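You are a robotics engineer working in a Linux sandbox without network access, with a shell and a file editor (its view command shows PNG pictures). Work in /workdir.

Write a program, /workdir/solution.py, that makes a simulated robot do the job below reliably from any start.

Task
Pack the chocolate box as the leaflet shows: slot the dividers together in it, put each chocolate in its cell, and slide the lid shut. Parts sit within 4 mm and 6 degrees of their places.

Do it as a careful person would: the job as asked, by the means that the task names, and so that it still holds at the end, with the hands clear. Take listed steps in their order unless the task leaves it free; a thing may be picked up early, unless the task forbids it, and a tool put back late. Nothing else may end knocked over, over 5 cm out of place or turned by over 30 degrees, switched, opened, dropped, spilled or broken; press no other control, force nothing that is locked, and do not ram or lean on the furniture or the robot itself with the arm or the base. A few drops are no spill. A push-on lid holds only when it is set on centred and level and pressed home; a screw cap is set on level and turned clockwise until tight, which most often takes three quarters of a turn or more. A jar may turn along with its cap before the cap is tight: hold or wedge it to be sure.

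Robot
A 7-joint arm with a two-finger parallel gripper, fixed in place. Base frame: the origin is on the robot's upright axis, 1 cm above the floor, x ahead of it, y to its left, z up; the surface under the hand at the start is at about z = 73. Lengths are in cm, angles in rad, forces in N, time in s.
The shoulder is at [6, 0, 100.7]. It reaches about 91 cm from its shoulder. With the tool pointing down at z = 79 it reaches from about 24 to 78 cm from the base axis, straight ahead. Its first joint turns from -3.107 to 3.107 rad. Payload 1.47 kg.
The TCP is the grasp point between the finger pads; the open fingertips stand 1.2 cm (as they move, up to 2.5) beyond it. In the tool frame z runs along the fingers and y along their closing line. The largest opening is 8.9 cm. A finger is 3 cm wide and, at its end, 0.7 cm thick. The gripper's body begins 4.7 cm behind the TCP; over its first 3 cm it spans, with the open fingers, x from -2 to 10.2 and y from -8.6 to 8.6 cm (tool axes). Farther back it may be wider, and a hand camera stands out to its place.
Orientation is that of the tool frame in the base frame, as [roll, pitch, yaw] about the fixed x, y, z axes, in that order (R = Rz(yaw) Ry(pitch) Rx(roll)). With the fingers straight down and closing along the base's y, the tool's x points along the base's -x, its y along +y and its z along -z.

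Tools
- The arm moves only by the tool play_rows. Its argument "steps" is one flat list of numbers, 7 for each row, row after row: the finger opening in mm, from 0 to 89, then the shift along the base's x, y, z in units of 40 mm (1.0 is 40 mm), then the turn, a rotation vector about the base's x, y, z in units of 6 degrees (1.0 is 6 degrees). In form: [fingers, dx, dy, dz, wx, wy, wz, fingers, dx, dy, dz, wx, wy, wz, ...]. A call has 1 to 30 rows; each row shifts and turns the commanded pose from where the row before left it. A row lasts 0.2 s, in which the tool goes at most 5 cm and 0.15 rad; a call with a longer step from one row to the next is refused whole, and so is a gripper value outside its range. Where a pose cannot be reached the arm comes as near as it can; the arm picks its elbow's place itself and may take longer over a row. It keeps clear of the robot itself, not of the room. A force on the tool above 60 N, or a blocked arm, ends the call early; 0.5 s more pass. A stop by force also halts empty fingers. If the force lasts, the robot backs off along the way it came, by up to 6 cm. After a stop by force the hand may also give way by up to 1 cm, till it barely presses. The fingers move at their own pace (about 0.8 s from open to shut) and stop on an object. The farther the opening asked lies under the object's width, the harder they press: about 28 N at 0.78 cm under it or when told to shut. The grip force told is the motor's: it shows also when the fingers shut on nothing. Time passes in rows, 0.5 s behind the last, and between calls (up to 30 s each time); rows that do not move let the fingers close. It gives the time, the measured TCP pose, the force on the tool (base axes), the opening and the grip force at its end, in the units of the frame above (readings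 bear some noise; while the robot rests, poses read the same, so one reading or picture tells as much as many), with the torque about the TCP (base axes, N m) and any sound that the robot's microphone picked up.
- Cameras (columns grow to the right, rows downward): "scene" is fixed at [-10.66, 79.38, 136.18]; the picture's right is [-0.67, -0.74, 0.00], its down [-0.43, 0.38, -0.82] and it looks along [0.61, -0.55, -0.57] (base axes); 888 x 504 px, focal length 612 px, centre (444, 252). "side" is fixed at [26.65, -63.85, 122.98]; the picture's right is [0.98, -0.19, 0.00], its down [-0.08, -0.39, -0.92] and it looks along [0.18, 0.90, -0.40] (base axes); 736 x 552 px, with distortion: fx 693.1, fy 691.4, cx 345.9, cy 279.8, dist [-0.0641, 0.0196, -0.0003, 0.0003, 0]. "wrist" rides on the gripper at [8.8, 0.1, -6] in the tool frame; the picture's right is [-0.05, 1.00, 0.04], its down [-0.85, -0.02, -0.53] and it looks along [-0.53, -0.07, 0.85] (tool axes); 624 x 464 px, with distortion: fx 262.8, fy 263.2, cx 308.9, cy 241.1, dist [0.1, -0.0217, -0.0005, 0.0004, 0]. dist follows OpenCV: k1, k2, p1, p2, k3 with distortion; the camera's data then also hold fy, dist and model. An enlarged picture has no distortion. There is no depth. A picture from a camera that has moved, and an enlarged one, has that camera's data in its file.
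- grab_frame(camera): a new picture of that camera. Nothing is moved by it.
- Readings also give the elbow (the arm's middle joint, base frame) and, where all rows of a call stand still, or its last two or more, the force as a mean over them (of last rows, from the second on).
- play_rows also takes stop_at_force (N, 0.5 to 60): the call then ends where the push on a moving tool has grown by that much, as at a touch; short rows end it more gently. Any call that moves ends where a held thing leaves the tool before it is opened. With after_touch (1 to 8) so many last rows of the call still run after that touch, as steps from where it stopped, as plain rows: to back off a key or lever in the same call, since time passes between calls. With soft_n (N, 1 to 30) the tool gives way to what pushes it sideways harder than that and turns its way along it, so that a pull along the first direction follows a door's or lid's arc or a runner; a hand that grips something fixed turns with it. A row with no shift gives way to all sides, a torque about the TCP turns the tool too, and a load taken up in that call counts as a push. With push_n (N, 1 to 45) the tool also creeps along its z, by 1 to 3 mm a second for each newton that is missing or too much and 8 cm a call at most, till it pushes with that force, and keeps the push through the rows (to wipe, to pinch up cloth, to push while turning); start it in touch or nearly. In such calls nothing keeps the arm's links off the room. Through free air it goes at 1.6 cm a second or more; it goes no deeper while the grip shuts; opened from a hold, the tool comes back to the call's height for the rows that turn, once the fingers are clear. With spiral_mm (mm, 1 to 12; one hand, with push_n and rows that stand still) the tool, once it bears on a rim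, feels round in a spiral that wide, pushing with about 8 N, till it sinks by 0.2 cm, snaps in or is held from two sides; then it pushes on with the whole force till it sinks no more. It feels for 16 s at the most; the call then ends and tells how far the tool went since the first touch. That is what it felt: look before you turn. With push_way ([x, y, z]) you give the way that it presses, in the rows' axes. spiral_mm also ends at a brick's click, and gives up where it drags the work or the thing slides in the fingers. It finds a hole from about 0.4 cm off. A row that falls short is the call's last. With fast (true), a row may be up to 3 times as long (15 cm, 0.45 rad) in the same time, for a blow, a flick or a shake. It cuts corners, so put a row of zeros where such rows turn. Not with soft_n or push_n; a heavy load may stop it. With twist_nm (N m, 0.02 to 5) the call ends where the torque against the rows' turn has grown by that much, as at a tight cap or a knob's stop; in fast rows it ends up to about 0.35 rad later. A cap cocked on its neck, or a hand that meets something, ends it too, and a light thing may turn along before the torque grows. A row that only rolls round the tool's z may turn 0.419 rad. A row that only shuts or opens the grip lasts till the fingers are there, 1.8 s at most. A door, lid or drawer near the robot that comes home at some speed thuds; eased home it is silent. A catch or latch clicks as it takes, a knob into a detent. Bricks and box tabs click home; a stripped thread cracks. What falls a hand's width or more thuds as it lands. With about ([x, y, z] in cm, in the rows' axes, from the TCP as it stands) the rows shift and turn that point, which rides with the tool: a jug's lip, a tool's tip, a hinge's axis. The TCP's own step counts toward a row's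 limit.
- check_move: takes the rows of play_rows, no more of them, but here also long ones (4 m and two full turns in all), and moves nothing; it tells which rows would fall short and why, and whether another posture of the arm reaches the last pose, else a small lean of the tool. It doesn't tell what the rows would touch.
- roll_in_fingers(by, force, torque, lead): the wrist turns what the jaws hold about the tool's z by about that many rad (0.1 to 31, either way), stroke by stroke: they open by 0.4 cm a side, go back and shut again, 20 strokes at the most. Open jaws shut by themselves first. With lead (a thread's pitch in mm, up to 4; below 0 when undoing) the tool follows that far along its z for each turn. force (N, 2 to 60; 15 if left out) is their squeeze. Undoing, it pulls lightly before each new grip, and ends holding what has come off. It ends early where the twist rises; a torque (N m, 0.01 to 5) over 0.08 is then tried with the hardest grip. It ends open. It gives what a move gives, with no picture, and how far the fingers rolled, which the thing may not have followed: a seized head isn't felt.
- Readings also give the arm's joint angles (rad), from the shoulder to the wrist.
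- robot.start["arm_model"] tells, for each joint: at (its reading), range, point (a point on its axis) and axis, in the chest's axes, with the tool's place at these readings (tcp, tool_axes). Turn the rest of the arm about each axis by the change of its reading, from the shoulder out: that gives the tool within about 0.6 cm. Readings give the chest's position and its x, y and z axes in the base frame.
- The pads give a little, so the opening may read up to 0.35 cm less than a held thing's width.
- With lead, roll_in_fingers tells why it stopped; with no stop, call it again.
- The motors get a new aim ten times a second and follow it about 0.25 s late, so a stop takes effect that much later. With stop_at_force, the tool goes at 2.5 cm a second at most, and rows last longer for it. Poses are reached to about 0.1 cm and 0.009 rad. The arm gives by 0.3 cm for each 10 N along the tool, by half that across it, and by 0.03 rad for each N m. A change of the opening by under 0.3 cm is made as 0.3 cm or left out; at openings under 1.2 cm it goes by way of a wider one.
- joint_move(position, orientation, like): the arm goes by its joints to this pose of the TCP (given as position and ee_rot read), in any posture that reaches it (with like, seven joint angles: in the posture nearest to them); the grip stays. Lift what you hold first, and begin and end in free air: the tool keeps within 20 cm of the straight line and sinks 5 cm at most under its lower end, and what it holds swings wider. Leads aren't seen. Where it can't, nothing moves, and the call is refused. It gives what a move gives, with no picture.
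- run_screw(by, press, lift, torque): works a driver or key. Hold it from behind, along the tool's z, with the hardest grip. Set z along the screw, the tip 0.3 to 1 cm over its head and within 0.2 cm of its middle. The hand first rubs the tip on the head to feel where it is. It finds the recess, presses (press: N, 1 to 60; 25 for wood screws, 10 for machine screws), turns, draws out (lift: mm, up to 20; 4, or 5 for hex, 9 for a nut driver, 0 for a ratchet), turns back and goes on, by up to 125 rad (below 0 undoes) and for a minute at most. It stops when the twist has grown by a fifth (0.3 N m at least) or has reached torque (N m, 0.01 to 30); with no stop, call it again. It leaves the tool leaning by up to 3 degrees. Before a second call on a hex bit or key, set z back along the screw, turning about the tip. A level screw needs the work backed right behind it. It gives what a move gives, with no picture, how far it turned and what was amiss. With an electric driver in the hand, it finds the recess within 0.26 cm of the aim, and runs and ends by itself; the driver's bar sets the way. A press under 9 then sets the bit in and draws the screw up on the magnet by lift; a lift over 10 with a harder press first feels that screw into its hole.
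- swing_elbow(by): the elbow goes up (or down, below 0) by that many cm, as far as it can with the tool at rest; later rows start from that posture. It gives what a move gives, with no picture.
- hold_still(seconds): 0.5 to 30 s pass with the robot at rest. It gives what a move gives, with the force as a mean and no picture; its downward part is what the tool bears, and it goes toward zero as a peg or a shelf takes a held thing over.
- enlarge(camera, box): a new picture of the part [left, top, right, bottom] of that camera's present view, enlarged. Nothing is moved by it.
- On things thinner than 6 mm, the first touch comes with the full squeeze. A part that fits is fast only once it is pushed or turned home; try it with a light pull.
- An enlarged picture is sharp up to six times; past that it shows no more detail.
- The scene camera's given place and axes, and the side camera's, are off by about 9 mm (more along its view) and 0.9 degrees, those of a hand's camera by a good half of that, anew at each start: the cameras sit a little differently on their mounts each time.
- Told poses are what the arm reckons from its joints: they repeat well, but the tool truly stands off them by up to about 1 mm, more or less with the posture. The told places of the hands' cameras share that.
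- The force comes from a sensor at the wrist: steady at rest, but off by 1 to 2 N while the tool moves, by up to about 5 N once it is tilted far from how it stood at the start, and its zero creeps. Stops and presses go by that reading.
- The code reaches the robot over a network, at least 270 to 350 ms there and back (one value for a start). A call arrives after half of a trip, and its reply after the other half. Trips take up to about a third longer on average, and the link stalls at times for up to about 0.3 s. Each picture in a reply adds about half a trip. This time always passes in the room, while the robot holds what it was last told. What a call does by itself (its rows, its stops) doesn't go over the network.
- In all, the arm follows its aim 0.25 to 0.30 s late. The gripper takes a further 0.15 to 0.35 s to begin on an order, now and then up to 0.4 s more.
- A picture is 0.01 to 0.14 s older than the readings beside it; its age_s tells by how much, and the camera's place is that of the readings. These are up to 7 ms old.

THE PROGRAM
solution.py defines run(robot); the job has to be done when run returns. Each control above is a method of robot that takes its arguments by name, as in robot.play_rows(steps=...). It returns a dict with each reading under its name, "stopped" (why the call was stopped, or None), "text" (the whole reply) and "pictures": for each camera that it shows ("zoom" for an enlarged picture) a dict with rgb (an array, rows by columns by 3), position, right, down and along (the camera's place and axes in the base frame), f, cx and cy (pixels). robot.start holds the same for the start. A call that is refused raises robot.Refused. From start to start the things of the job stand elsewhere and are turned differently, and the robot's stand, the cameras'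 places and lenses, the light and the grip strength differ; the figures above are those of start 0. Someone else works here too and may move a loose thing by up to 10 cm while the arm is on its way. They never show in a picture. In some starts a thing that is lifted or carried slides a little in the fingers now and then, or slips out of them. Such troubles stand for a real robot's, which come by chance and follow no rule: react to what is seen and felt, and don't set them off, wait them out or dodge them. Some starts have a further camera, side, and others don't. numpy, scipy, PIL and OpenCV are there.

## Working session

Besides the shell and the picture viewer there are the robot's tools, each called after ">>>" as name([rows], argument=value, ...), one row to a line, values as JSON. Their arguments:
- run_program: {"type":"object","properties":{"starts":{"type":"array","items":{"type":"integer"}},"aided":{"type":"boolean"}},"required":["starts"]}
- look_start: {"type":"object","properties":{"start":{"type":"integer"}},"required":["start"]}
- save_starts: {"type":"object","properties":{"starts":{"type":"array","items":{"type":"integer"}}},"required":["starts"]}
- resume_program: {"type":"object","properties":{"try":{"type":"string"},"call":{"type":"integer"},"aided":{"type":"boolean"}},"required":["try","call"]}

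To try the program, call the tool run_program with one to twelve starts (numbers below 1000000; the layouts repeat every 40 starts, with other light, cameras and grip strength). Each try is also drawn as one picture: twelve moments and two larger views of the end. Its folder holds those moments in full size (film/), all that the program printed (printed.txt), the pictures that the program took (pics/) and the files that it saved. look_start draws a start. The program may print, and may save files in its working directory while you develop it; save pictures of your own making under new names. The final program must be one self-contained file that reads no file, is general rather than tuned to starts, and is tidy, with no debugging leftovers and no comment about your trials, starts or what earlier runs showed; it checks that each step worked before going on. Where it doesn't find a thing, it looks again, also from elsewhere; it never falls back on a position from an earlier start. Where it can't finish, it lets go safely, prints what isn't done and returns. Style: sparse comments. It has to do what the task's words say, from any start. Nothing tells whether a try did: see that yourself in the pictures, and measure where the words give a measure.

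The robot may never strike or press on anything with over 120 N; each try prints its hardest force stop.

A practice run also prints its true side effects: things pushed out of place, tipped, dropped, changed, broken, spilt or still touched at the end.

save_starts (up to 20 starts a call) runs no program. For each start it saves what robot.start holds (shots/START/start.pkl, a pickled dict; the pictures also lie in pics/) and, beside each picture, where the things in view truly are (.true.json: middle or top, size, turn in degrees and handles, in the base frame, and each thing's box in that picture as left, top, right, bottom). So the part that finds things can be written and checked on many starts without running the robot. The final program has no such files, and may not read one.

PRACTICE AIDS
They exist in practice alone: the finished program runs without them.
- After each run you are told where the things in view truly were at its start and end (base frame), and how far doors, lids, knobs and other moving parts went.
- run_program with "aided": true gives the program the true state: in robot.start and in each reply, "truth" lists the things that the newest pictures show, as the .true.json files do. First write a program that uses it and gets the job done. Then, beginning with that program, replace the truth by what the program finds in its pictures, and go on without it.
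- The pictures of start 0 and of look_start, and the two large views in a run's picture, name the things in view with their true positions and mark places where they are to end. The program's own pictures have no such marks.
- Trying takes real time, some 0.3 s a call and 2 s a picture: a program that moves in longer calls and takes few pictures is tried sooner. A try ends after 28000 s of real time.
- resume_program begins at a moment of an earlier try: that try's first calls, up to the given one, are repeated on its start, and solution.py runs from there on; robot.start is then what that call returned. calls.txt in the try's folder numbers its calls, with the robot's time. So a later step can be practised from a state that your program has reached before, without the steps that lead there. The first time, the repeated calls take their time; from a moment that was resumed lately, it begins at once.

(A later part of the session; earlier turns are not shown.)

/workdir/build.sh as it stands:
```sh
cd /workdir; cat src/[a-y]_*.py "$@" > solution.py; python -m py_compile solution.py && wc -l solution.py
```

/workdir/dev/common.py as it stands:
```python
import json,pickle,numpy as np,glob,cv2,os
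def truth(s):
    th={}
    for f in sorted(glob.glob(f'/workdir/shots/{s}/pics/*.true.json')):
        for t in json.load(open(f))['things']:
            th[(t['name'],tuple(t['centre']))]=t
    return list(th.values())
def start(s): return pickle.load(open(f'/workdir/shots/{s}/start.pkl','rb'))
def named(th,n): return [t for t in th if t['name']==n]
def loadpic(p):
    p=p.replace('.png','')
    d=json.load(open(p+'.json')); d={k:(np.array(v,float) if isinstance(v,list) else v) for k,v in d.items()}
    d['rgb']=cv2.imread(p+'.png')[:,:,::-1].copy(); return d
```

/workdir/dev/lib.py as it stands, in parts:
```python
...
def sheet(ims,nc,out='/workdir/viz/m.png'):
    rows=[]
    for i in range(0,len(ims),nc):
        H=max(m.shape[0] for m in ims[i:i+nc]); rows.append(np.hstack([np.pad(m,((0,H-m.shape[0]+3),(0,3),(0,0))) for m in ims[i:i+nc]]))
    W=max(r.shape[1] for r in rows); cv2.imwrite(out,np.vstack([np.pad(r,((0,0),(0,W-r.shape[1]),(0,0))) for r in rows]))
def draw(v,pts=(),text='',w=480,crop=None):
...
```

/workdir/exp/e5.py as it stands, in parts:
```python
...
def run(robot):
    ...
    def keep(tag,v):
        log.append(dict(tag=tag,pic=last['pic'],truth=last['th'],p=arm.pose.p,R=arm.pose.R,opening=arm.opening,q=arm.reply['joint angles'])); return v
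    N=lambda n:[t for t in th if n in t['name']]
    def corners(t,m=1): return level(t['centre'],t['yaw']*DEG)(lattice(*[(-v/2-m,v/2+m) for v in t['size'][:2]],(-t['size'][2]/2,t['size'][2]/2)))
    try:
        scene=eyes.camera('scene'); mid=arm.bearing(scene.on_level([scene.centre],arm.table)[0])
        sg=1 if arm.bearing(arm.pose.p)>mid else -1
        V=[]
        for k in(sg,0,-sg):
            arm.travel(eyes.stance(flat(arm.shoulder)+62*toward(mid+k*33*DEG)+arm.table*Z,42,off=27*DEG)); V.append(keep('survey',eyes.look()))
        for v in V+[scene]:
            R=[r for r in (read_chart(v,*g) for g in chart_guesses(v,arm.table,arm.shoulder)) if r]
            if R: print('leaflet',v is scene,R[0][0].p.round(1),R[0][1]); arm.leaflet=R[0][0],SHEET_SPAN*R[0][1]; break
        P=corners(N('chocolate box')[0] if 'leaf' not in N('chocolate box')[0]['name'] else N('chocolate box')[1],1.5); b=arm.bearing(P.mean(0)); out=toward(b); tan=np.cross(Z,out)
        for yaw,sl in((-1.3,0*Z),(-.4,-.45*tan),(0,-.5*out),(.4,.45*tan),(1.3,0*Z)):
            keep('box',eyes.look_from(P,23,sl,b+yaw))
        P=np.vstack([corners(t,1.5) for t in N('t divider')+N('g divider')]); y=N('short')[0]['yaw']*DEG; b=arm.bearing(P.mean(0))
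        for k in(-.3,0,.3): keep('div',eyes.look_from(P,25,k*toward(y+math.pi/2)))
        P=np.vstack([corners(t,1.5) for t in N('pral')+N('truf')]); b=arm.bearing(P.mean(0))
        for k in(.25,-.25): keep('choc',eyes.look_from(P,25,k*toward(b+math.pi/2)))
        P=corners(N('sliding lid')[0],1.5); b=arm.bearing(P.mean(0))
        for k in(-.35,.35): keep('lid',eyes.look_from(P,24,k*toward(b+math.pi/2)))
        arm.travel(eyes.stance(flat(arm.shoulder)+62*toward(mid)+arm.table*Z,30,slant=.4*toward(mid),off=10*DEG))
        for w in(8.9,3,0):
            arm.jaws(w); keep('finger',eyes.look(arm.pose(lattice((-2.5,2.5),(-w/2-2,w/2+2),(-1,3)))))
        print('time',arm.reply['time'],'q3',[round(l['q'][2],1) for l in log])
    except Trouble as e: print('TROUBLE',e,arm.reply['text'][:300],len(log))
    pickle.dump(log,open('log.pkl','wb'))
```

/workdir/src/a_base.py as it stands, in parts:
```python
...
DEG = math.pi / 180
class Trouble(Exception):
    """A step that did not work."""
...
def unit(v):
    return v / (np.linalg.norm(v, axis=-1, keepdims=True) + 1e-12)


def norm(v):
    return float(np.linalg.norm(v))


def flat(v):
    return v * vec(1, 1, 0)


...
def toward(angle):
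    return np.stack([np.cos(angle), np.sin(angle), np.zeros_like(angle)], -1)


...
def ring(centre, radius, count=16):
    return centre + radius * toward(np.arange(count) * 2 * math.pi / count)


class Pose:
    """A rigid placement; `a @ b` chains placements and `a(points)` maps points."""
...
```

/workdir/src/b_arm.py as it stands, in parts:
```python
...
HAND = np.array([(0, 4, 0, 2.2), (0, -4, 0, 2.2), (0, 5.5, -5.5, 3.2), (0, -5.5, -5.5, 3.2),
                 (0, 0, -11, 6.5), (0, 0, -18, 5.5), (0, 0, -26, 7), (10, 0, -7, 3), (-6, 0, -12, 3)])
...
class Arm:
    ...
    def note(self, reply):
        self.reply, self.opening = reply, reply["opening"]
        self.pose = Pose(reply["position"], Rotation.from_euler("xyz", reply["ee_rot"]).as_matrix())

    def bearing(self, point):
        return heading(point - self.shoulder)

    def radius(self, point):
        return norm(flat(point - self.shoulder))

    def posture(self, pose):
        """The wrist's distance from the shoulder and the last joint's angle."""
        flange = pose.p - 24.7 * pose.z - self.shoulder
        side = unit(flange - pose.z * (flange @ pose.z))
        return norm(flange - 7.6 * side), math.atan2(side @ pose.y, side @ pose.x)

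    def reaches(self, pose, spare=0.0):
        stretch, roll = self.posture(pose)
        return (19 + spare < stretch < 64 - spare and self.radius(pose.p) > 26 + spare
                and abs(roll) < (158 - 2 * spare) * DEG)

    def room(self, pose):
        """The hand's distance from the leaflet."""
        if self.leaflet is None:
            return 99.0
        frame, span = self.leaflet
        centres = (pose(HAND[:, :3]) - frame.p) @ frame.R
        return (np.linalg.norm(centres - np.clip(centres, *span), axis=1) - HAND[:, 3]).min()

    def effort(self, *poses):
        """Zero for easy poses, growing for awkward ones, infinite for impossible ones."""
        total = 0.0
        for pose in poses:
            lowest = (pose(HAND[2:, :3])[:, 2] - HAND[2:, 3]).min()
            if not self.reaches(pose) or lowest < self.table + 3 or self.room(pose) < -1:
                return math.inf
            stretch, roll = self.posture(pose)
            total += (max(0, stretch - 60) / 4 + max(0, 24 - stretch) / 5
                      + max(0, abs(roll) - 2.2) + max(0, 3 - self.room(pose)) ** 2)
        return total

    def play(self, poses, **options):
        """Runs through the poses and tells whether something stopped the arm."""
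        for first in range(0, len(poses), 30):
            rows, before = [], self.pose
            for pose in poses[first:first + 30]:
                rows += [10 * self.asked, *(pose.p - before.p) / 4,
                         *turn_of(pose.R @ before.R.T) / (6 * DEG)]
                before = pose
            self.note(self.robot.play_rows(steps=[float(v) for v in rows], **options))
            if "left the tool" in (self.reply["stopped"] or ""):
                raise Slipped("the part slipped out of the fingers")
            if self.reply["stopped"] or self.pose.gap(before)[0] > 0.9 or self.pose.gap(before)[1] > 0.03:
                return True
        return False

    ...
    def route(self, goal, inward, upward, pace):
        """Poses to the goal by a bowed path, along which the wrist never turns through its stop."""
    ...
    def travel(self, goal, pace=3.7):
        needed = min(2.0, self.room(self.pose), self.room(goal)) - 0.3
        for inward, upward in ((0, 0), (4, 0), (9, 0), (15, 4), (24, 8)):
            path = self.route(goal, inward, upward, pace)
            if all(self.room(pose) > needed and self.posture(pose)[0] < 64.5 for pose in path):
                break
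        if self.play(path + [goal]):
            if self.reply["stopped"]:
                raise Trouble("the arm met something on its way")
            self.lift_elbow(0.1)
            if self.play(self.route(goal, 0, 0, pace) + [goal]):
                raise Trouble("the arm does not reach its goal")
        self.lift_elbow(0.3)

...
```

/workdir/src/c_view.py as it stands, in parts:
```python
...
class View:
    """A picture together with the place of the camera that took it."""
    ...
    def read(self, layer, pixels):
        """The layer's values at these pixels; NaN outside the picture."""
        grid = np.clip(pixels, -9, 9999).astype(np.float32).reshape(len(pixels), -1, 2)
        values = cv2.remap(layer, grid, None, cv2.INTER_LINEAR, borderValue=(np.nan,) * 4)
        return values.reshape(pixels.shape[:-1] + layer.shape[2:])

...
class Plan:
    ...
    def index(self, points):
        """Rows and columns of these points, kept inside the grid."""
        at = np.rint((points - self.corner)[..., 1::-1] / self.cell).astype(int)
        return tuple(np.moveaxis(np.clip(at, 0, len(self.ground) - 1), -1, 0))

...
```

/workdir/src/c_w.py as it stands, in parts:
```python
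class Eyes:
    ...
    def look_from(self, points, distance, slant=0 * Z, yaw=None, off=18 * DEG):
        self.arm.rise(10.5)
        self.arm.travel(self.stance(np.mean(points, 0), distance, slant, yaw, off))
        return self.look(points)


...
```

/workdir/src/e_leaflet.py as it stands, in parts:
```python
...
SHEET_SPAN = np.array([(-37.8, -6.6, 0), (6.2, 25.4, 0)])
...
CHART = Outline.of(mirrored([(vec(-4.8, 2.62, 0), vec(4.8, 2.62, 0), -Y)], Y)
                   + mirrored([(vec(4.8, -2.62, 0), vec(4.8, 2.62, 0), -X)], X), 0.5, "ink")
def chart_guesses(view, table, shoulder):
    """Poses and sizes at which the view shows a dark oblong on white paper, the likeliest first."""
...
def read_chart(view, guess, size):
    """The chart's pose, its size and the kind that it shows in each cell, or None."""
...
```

>>> run_program(starts=[1,2], aided=true)

```text
start 1: the program ran to its end; ended at 50 s after 24 calls; force stops 0; side effects: none; picture: runs/009_start1/film.png
truly, at the start (base frame, cm): chocolate box middle [50.6, 44.2, 75.8], turned 20.0 degrees; long divider middle [23.2, 67.3, 75.4], turned 39.0 degrees; short divider middle [25.6, 62.1, 75.4], turned -157.0 degrees; short divider middle [27.5, 57.3, 75.4], turned -152.0 degrees; short divider middle [27.3, 53.5, 75.4], turned -161.0 degrees; dark chocolate truffle middle [65.3, 13.4, 75.3], turned 28.0 degrees; gold foil praline middle [61.7, 18.6, 75.5], turned 67.0 degrees; white chocolate praline middle [58.3, 10.8, 75.1], turned -162.0 degrees; red foil praline middle [56.9, 14.7, 75.2], turned 118.0 degrees; white chocolate praline middle [66.4, 9.1, 75.1], turned 108.0 degrees; red foil praline middle [56.8, 23.7, 75.2], turned -135.0 degrees; dark chocolate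 truffle middle [60.9, 4.6, 75.3], turned 105.0 degrees; gold foil praline middle [53.7, 17.7, 75.5], turned 60.0 degrees; sliding lid middle [73.5, 23.6, 75.7], turned 110.0 degrees; chocolate platter middle [60.0, 13.9, 73.8], turned -51.0 degrees
truly, at the end (base frame, cm): chocolate box middle [50.6, 44.2, 75.8], turned 20.0 degrees; long divider middle [23.2, 67.3, 75.4], turned 39.0 degrees; short divider middle [25.6, 62.1, 75.4], turned -157.0 degrees; short divider middle [27.5, 57.3, 75.4], turned -152.0 degrees; short divider middle [27.3, 53.5, 75.4], turned -161.0 degrees; dark chocolate truffle middle [65.3, 13.4, 75.3], turned 28.0 degrees; gold foil praline middle [61.7, 18.6, 75.5], turned 67.0 degrees; white chocolate praline middle [58.3, 10.8, 75.1], turned -162.0 degrees; red foil praline middle [56.9, 14.7, 75.2], turned 118.0 degrees; white chocolate praline middle [66.4, 9.1, 75.1], turned 108.0 degrees; red foil praline middle [56.8, 23.7, 75.2], turned -135.0 degrees; dark chocolate truffle middle [60.9, 4.6, 75.3], turned 105.0 degrees; gold foil praline middle [53.7, 17.7, 75.5], turned 60.0 degrees; sliding lid middle [73.5, 23.6, 75.7], turned 110.0 degrees; divider block middle [26.3, 60.4, 74.2], turned -67.0 degrees; chocolate box leaflet middle [73.6, 60.3, 87.8], turned -42.0 degrees
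leaflet True [76.1 42.5 79.7] 0.9760149829712428
TROUBLE the arm does not reach its goal time: 50.0
position: [46.22, 41.3, 89.87]
ee_rot: [2.871, -0.087, 1.435]
force: [-0.1, 0.4, 0.1]
torque: [-0.05, -0.02, -0.02]
opening: 8.89
finger_force: 0.1
joint angles: [0.333, 1.302, 1.578, 1.183, 1.539, -1.616, -3.053]
elbow: [31.0, 14.2, 108.51]
out of reach, approached as far as the arm can: 7

start 2: the program ran to its end; ended at 49 s after 22 calls; force stops 0; side effects: none; picture: runs/009_start2/film.png
truly, at the start (base frame, cm): chocolate box middle [44.4, 42.0, 75.5], turned 24.0 degrees; long divider middle [35.5, 71.4, 75.1], turned 4.0 degrees; short divider middle [40.0, 64.3, 75.1], turned -174.0 degrees; short divider middle [38.9, 62.2, 75.1], turned -178.0 degrees; short divider middle [37.3, 56.6, 75.1], turned 179.0 degrees; dark chocolate truffle middle [52.8, 17.5, 75.0], turned -60.0 degrees; gold foil praline middle [63.6, 9.4, 75.1], turned -9.0 degrees; white chocolate praline middle [56.9, 22.1, 74.8], turned 16.0 degrees; red foil praline middle [68.8, 6.2, 74.8], turned -126.0 degrees; white chocolate praline middle [61.8, 21.5, 74.8], turned -133.0 degrees; red foil praline middle [69.2, 12.5, 74.8], turned -173.0 degrees; dark chocolate truffle middle [57.8, 16.2, 75.0], turned -103.0 degrees; gold foil praline middle [67.1, 17.9, 75.1], turned 147.0 degrees; sliding lid middle [76.9, 33.6, 74.9], turned -50.0 degrees; chocolate platter middle [62.4, 16.0, 73.4], turned -35.0 degrees
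truly, at the end (base frame, cm): chocolate box middle [44.4, 42.0, 75.5], turned 24.0 degrees; long divider middle [35.5, 71.4, 75.1], turned 4.0 degrees; short divider middle [40.0, 64.3, 75.1], turned -174.0 degrees; short divider middle [38.9, 62.2, 75.1], turned -178.0 degrees; short divider middle [37.3, 56.6, 75.1], turned 179.0 degrees; dark chocolate truffle middle [52.8, 17.5, 75.0], turned -60.0 degrees; gold foil praline middle [63.6, 9.4, 75.1], turned -9.0 degrees; white chocolate praline middle [56.9, 22.1, 74.8], turned 16.0 degrees; red foil praline middle [68.8, 6.2, 74.8], turned -126.0 degrees; white chocolate praline middle [61.8, 21.5, 74.8], turned -133.0 degrees; red foil praline middle [69.2, 12.5, 74.8], turned -173.0 degrees; dark chocolate truffle middle [57.8, 16.2, 75.0], turned -103.0 degrees; gold foil praline middle [67.1, 17.9, 75.1], turned 147.0 degrees; sliding lid middle [76.9, 33.6, 74.9], turned -50.0 degrees; divider block middle [38.8, 64.1, 73.9], turned -88.0 degrees; lid rest middle [71.4, 30.9, 73.7], turned -82.0 degrees
leaflet True [81.6 51.4 79.7] 1.0055498089567951
TROUBLE the arm does not reach its goal time: 49.2
position: [41.72, 38.78, 89.67]
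ee_rot: [2.951, -0.08, 1.604]
force: [-0.1, -0.4, 0.0]
torque: [0.03, -0.01, 0.01]
opening: 8.87
finger_force: 0.2
joint angles: [0.166, 1.346, 1.7, 1.508, 1.59, -1.648, -3.056]
elbow: [33.21, 9.8, 107.89]
out of reach, approached as far as the arm can: row 7
```

```bash
cd /workdir && cut -c1-150 runs/009_start1/calls.txt | head -30; cd dev; python - <<'E'
from lib import *
ims=[]
for s in(1,2):
  log=pickle.load(open(f'../runs/009_start{s}/log.pkl','rb'))
  for l in log: print(l['tag'],l['p'],l['q']); ims.append(draw(View(l['pic'])))
sheet(ims[:10],4)
E
```

```text
1 6.9 s play_rows
2 8.2 s play_rows
3 9.4 s swing_elbow
4 9.8 s grab_frame
5 13.3 s play_rows
6 14.5 s swing_elbow
7 14.8 s grab_frame
8 18.3 s play_rows
9 19.5 s swing_elbow
10 19.9 s grab_frame
11 29.2 s play_rows
12 30.8 s swing_elbow
13 31.2 s enlarge
14 34.9 s play_rows
15 35.3 s enlarge
16 39.0 s play_rows
17 40.1 s swing_elbow
18 40.5 s enlarge
19 43.8 s play_rows
20 45.0 s swing_elbow
21 45.4 s enlarge
22 47.4 s play_rows
23 48.9 s swing_elbow
24 50.0 s play_rows
survey [ 62.8    0.61 106.27] [1.122, -0.089, -1.082, 1.99, -0.124, 0.721, 0.08]
survey [ 53.31  31.48 106.31] [1.34, -0.052, -0.738, 1.984, -0.063, 0.724, 0.044]
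survey [ 28.5   52.18 106.22] [1.637, -0.04, -0.468, 1.981, -0.026, 0.73, 0.014]
box [44.69 47.2  89.97] [1.222, 0.529, -0.295, 1.578, -0.192, 1.031, 1.576]
box [48.82 37.14 89.72] [0.616, 0.253, 0.014, 2.019, 0.518, 0.681, -0.061]
box [42.06 35.33 85.44] [1.258, 0.18, -0.435, 2.262, 2.859, 0.063, -2.772]
box [44.07 42.23 89.95] [0.78, 0.757, 0.429, 1.253, 2.393, -1.091, -2.981]
survey [ 63.03   5.15 106.47] [1.058, -0.038, -0.956, 1.958, -0.045, 0.738, 0.026]
survey [ 50.97  35.24 106.42] [1.326, -0.035, -0.654, 1.969, -0.03, 0.731, 0.009]
survey [ 24.55  54.08 106.47] [1.531, -0.026, -0.29, 1.965, 0.0, 0.733, -0.002]
box [38.75 44.55 89.79] [1.241, 0.339, -0.216, 1.847, -0.302, 0.967, 1.674]
box [43.32 35.04 89.55] [0.752, 0.098, -0.093, 2.227, 0.581, 0.651, -0.145]
box [36.62 32.82 85.42] [0.997, 0.005, -0.166, 2.45, 3.054, 0.086, -3.054]
box [38.06 40.07 89.59] [0.859, 0.536, 0.356, 1.607, 2.452, -0.948, -2.887]
```

View /workdir/viz/m.png

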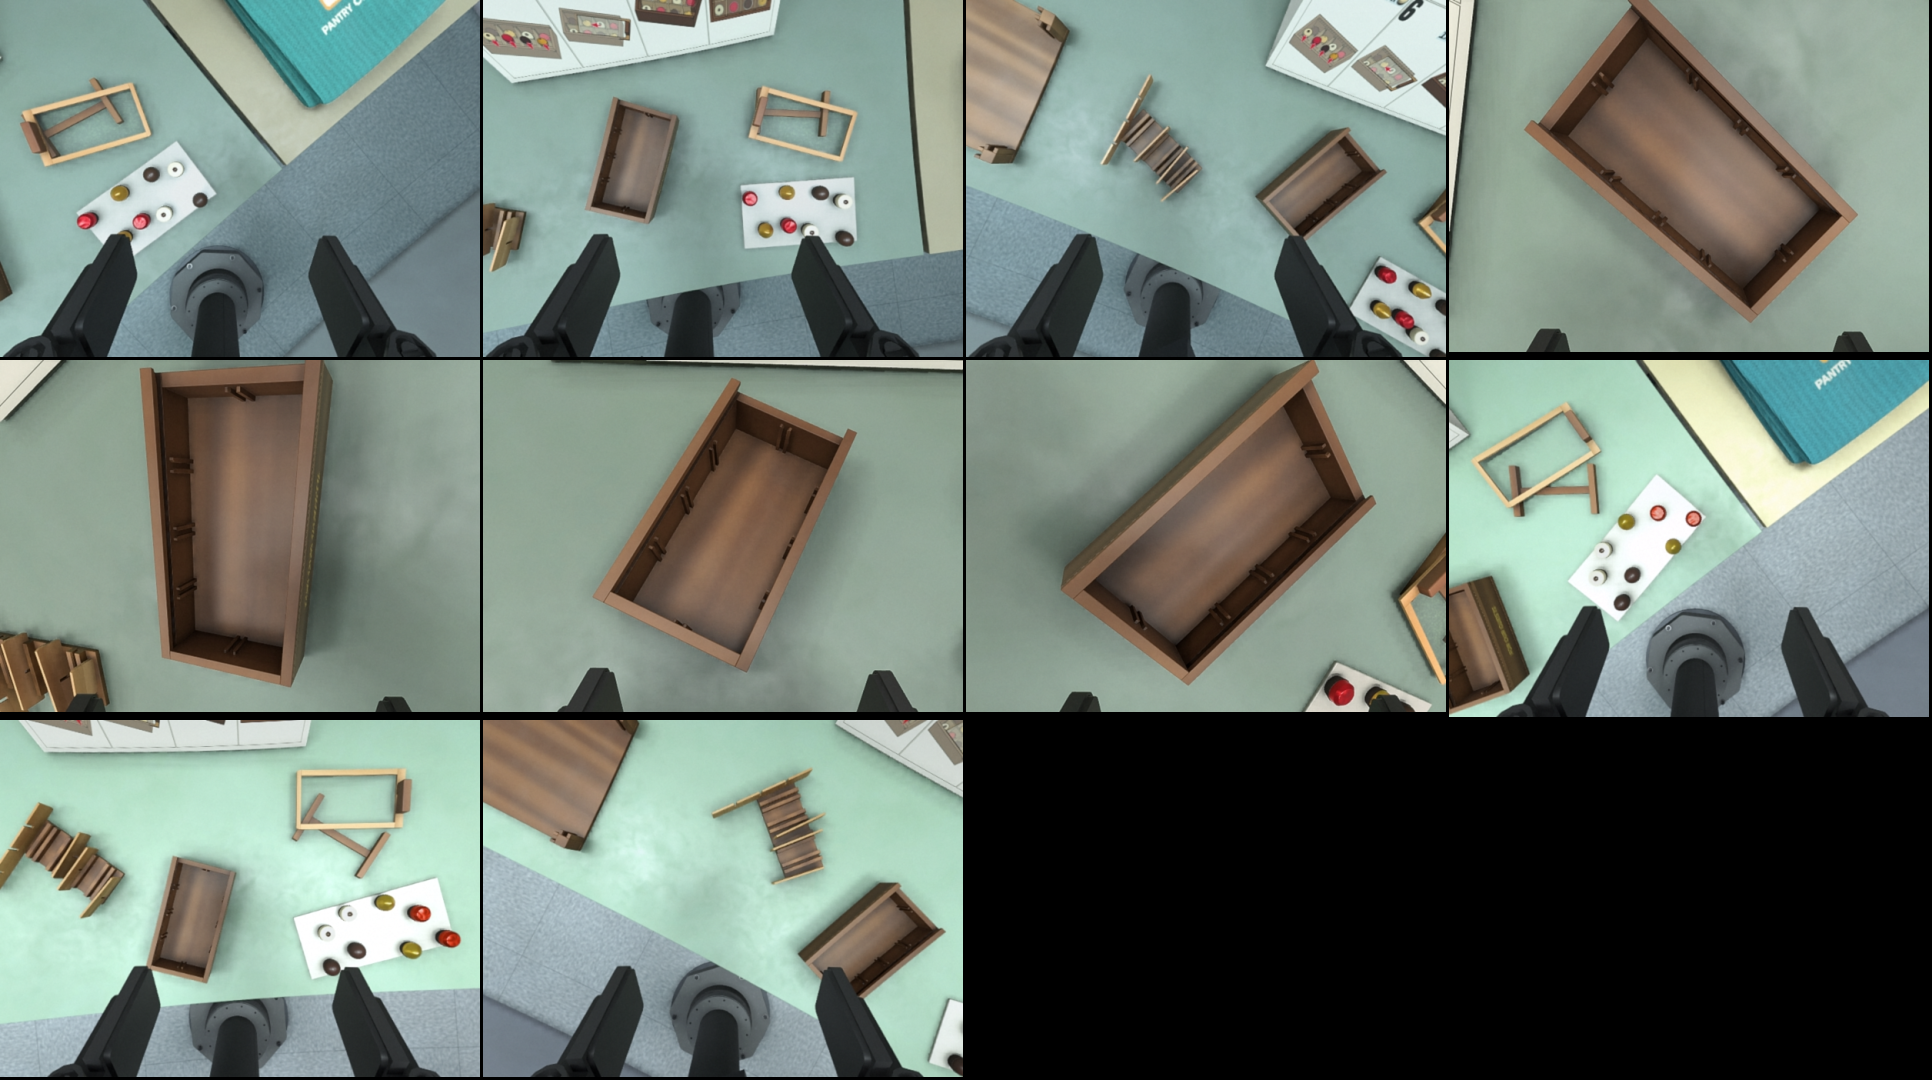

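```bash
cd /workdir && cat > dev/sub.py <<'E'
def sub(p,*pairs):
    p='/workdir/'+p; s=open(p).read()
    for a,b in zip(pairs[::2],pairs[1::2]):
        if isinstance(a,tuple):
            i=s.index(a[0]); j=s.index(a[1],i+1) if a[1] else len(s); s=s[:i]+b+s[j:]
        else:
            assert s.count(a)==1,(s.count(a),a); s=s.replace(a,b)
    open(p,'w').write(s)
E
cd dev; python - <<'E'
from sub import sub
sub('src/b_arm.py',('    def posture','    def room'),'''    def posture(self, pose):
        """With the elbow up: the wrist's distance from the shoulder, its bend and its roll."""
        flange = pose.p - 24.7 * pose.z - self.shoulder
        forearm = flat(flange)
        for _ in range(3):
            side = unit(forearm - pose.z * (forearm @ pose.z))
            wrist = flange - 7.6 * side
            stretch = norm(wrist)
            fold = math.acos(min(1.0, (stretch ** 2 + 35.1 ** 2 - 29.8 ** 2) / (2 * 35.1 * stretch)))
            pitch = math.asin(wrist[2] / stretch) - fold - 0.222
            forearm = math.cos(pitch) * unit(flat(wrist)) + math.sin(pitch) * Z
        bend = math.asin(pose.z @ np.cross(unit(np.cross(Z, wrist)), forearm) * 0.999)
        return stretch, bend, math.atan2(side @ pose.y, side @ pose.x)

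''',('    def effort','    def play'),'''    def effort(self, *poses):
        """Zero for easy poses, growing for awkward ones, infinite for impossible ones."""
        total = 0.0
        for pose in poses:
            stretch, bend, roll = self.posture(pose)
            room, lowest = self.room(pose), (pose(HAND[2:, :3])[:, 2] - HAND[2:, 3]).min()
            if not (19 < stretch < 64 and self.radius(pose.p) > 26 and bend > 0.25
                    and abs(roll) < 2.75 and room > -1 and lowest > self.table + 3):
                return math.inf
            total += (max(0, stretch - 60) / 4 + max(0, 24 - stretch) / 5 + 3 * max(0, 0.5 - bend)
                      + max(0, abs(roll) - 2.2) + max(0, 3 - room) ** 2)
        return total

''',('            self.lift_elbow(0.1)',None),'''            self.lift_elbow(1)
            if self.play(self.route(goal, 0, 0, pace) + [goal]):
                raise Trouble("the arm does not reach its goal")
        self.lift_elbow(6)

    def lift_elbow(self, allowed):
        """Brings the elbow back up once it hangs this far to one side."""
        across = unit(np.cross(Z, self.pose.p - 24.7 * self.pose.z - self.shoulder))
        if abs(across @ (self.reply["elbow"] - self.shoulder)) > allowed:
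            try:
                self.note(self.robot.swing_elbow(by=15))
            except self.robot.Refused:
                pass


''')
sub('exp/e5.py',('        for v in V+[scene]','        P=corners(N(\'chocolate box'),'''        R=[r for r in (read_chart(scene,*g) for g in chart_guesses(scene,arm.table,arm.shoulder)) if r][0]
        arm.leaflet=R[0],SHEET_SPAN*R[1]
        v=keep('chart',eyes.look_from(ring(R[0].p,20),46,-.45*toward(arm.bearing(R[0].p)),off=8*DEG))
        R2=[r for r in (read_chart(v,*g) for g in chart_guesses(v,arm.table,arm.shoulder)) if r]
        if R2: R2=R2[0]; arm.leaflet=R2[0],SHEET_SPAN*R2[1]; print('leaflet',(R[0].p-R2[0].p).round(1),R[2]==R2[2])
        else: print('NO WRIST CHART')
''',"'q3',[round(l['q'][2],1) for l in log])","'q7err',max(abs(abs(l['q'][6])-abs(arm.posture(Pose(l['p'],l['R']))[2])) for l in log))")
E
bash ../build.sh exp/e5.py
```

```text
684 solution.py
```

>>> run_program(starts=[1], aided=true)

```text
start 1: the program ran to its end; ended at 83 s after 41 calls; force stops 0; side effects: none; picture: runs/010_start1/film.png
truly, at the start (base frame, cm): chocolate box middle [50.6, 44.2, 75.8], turned 20.0 degrees; long divider middle [23.2, 67.3, 75.4], turned 39.0 degrees; short divider middle [25.6, 62.1, 75.4], turned -157.0 degrees; short divider middle [27.5, 57.3, 75.4], turned -152.0 degrees; short divider middle [27.3, 53.5, 75.4], turned -161.0 degrees; dark chocolate truffle middle [65.3, 13.4, 75.3], turned 28.0 degrees; gold foil praline middle [61.7, 18.6, 75.5], turned 67.0 degrees; white chocolate praline middle [58.3, 10.8, 75.1], turned -162.0 degrees; red foil praline middle [56.9, 14.7, 75.2], turned 118.0 degrees; white chocolate praline middle [66.4, 9.1, 75.1], turned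 108.0 degrees; red foil praline middle [56.8, 23.7, 75.2], turned -135.0 degrees; dark chocolate truffle middle [60.9, 4.6, 75.3], turned 105.0 degrees; gold foil praline middle [53.7, 17.7, 75.5], turned 60.0 degrees; sliding lid middle [73.5, 23.6, 75.7], turned 110.0 degrees; chocolate platter middle [60.0, 13.9, 73.8], turned -51.0 degrees
truly, at the end (base frame, cm): chocolate box middle [50.6, 44.2, 75.8], turned 20.0 degrees; long divider middle [23.2, 67.3, 75.4], turned 39.0 degrees; short divider middle [25.6, 62.1, 75.4], turned -157.0 degrees; short divider middle [27.5, 57.3, 75.4], turned -152.0 degrees; short divider middle [27.3, 53.5, 75.4], turned -161.0 degrees; dark chocolate truffle middle [65.3, 13.4, 75.3], turned 28.0 degrees; gold foil praline middle [61.7, 18.6, 75.5], turned 67.0 degrees; white chocolate praline middle [58.3, 10.8, 75.1], turned -162.0 degrees; red foil praline middle [56.9, 14.7, 75.2], turned 118.0 degrees; white chocolate praline middle [66.4, 9.1, 75.1], turned 108.0 degrees; red foil praline middle [56.8, 23.7, 75.2], turned -135.0 degrees; dark chocolate truffle middle [60.9, 4.6, 75.3], turned 105.0 degrees; gold foil praline middle [53.7, 17.7, 75.5], turned 60.0 degrees; sliding lid middle [73.5, 23.6, 75.7], turned 110.0 degrees; lid rest middle [74.4, 26.4, 74.1], turned -57.0 degrees; chocolate platter middle [60.0, 13.9, 73.8], turned -51.0 degrees
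leaflet [-4.7 -1.6  0. ] True
time 82.4 q7err 0.22612477293330027
```

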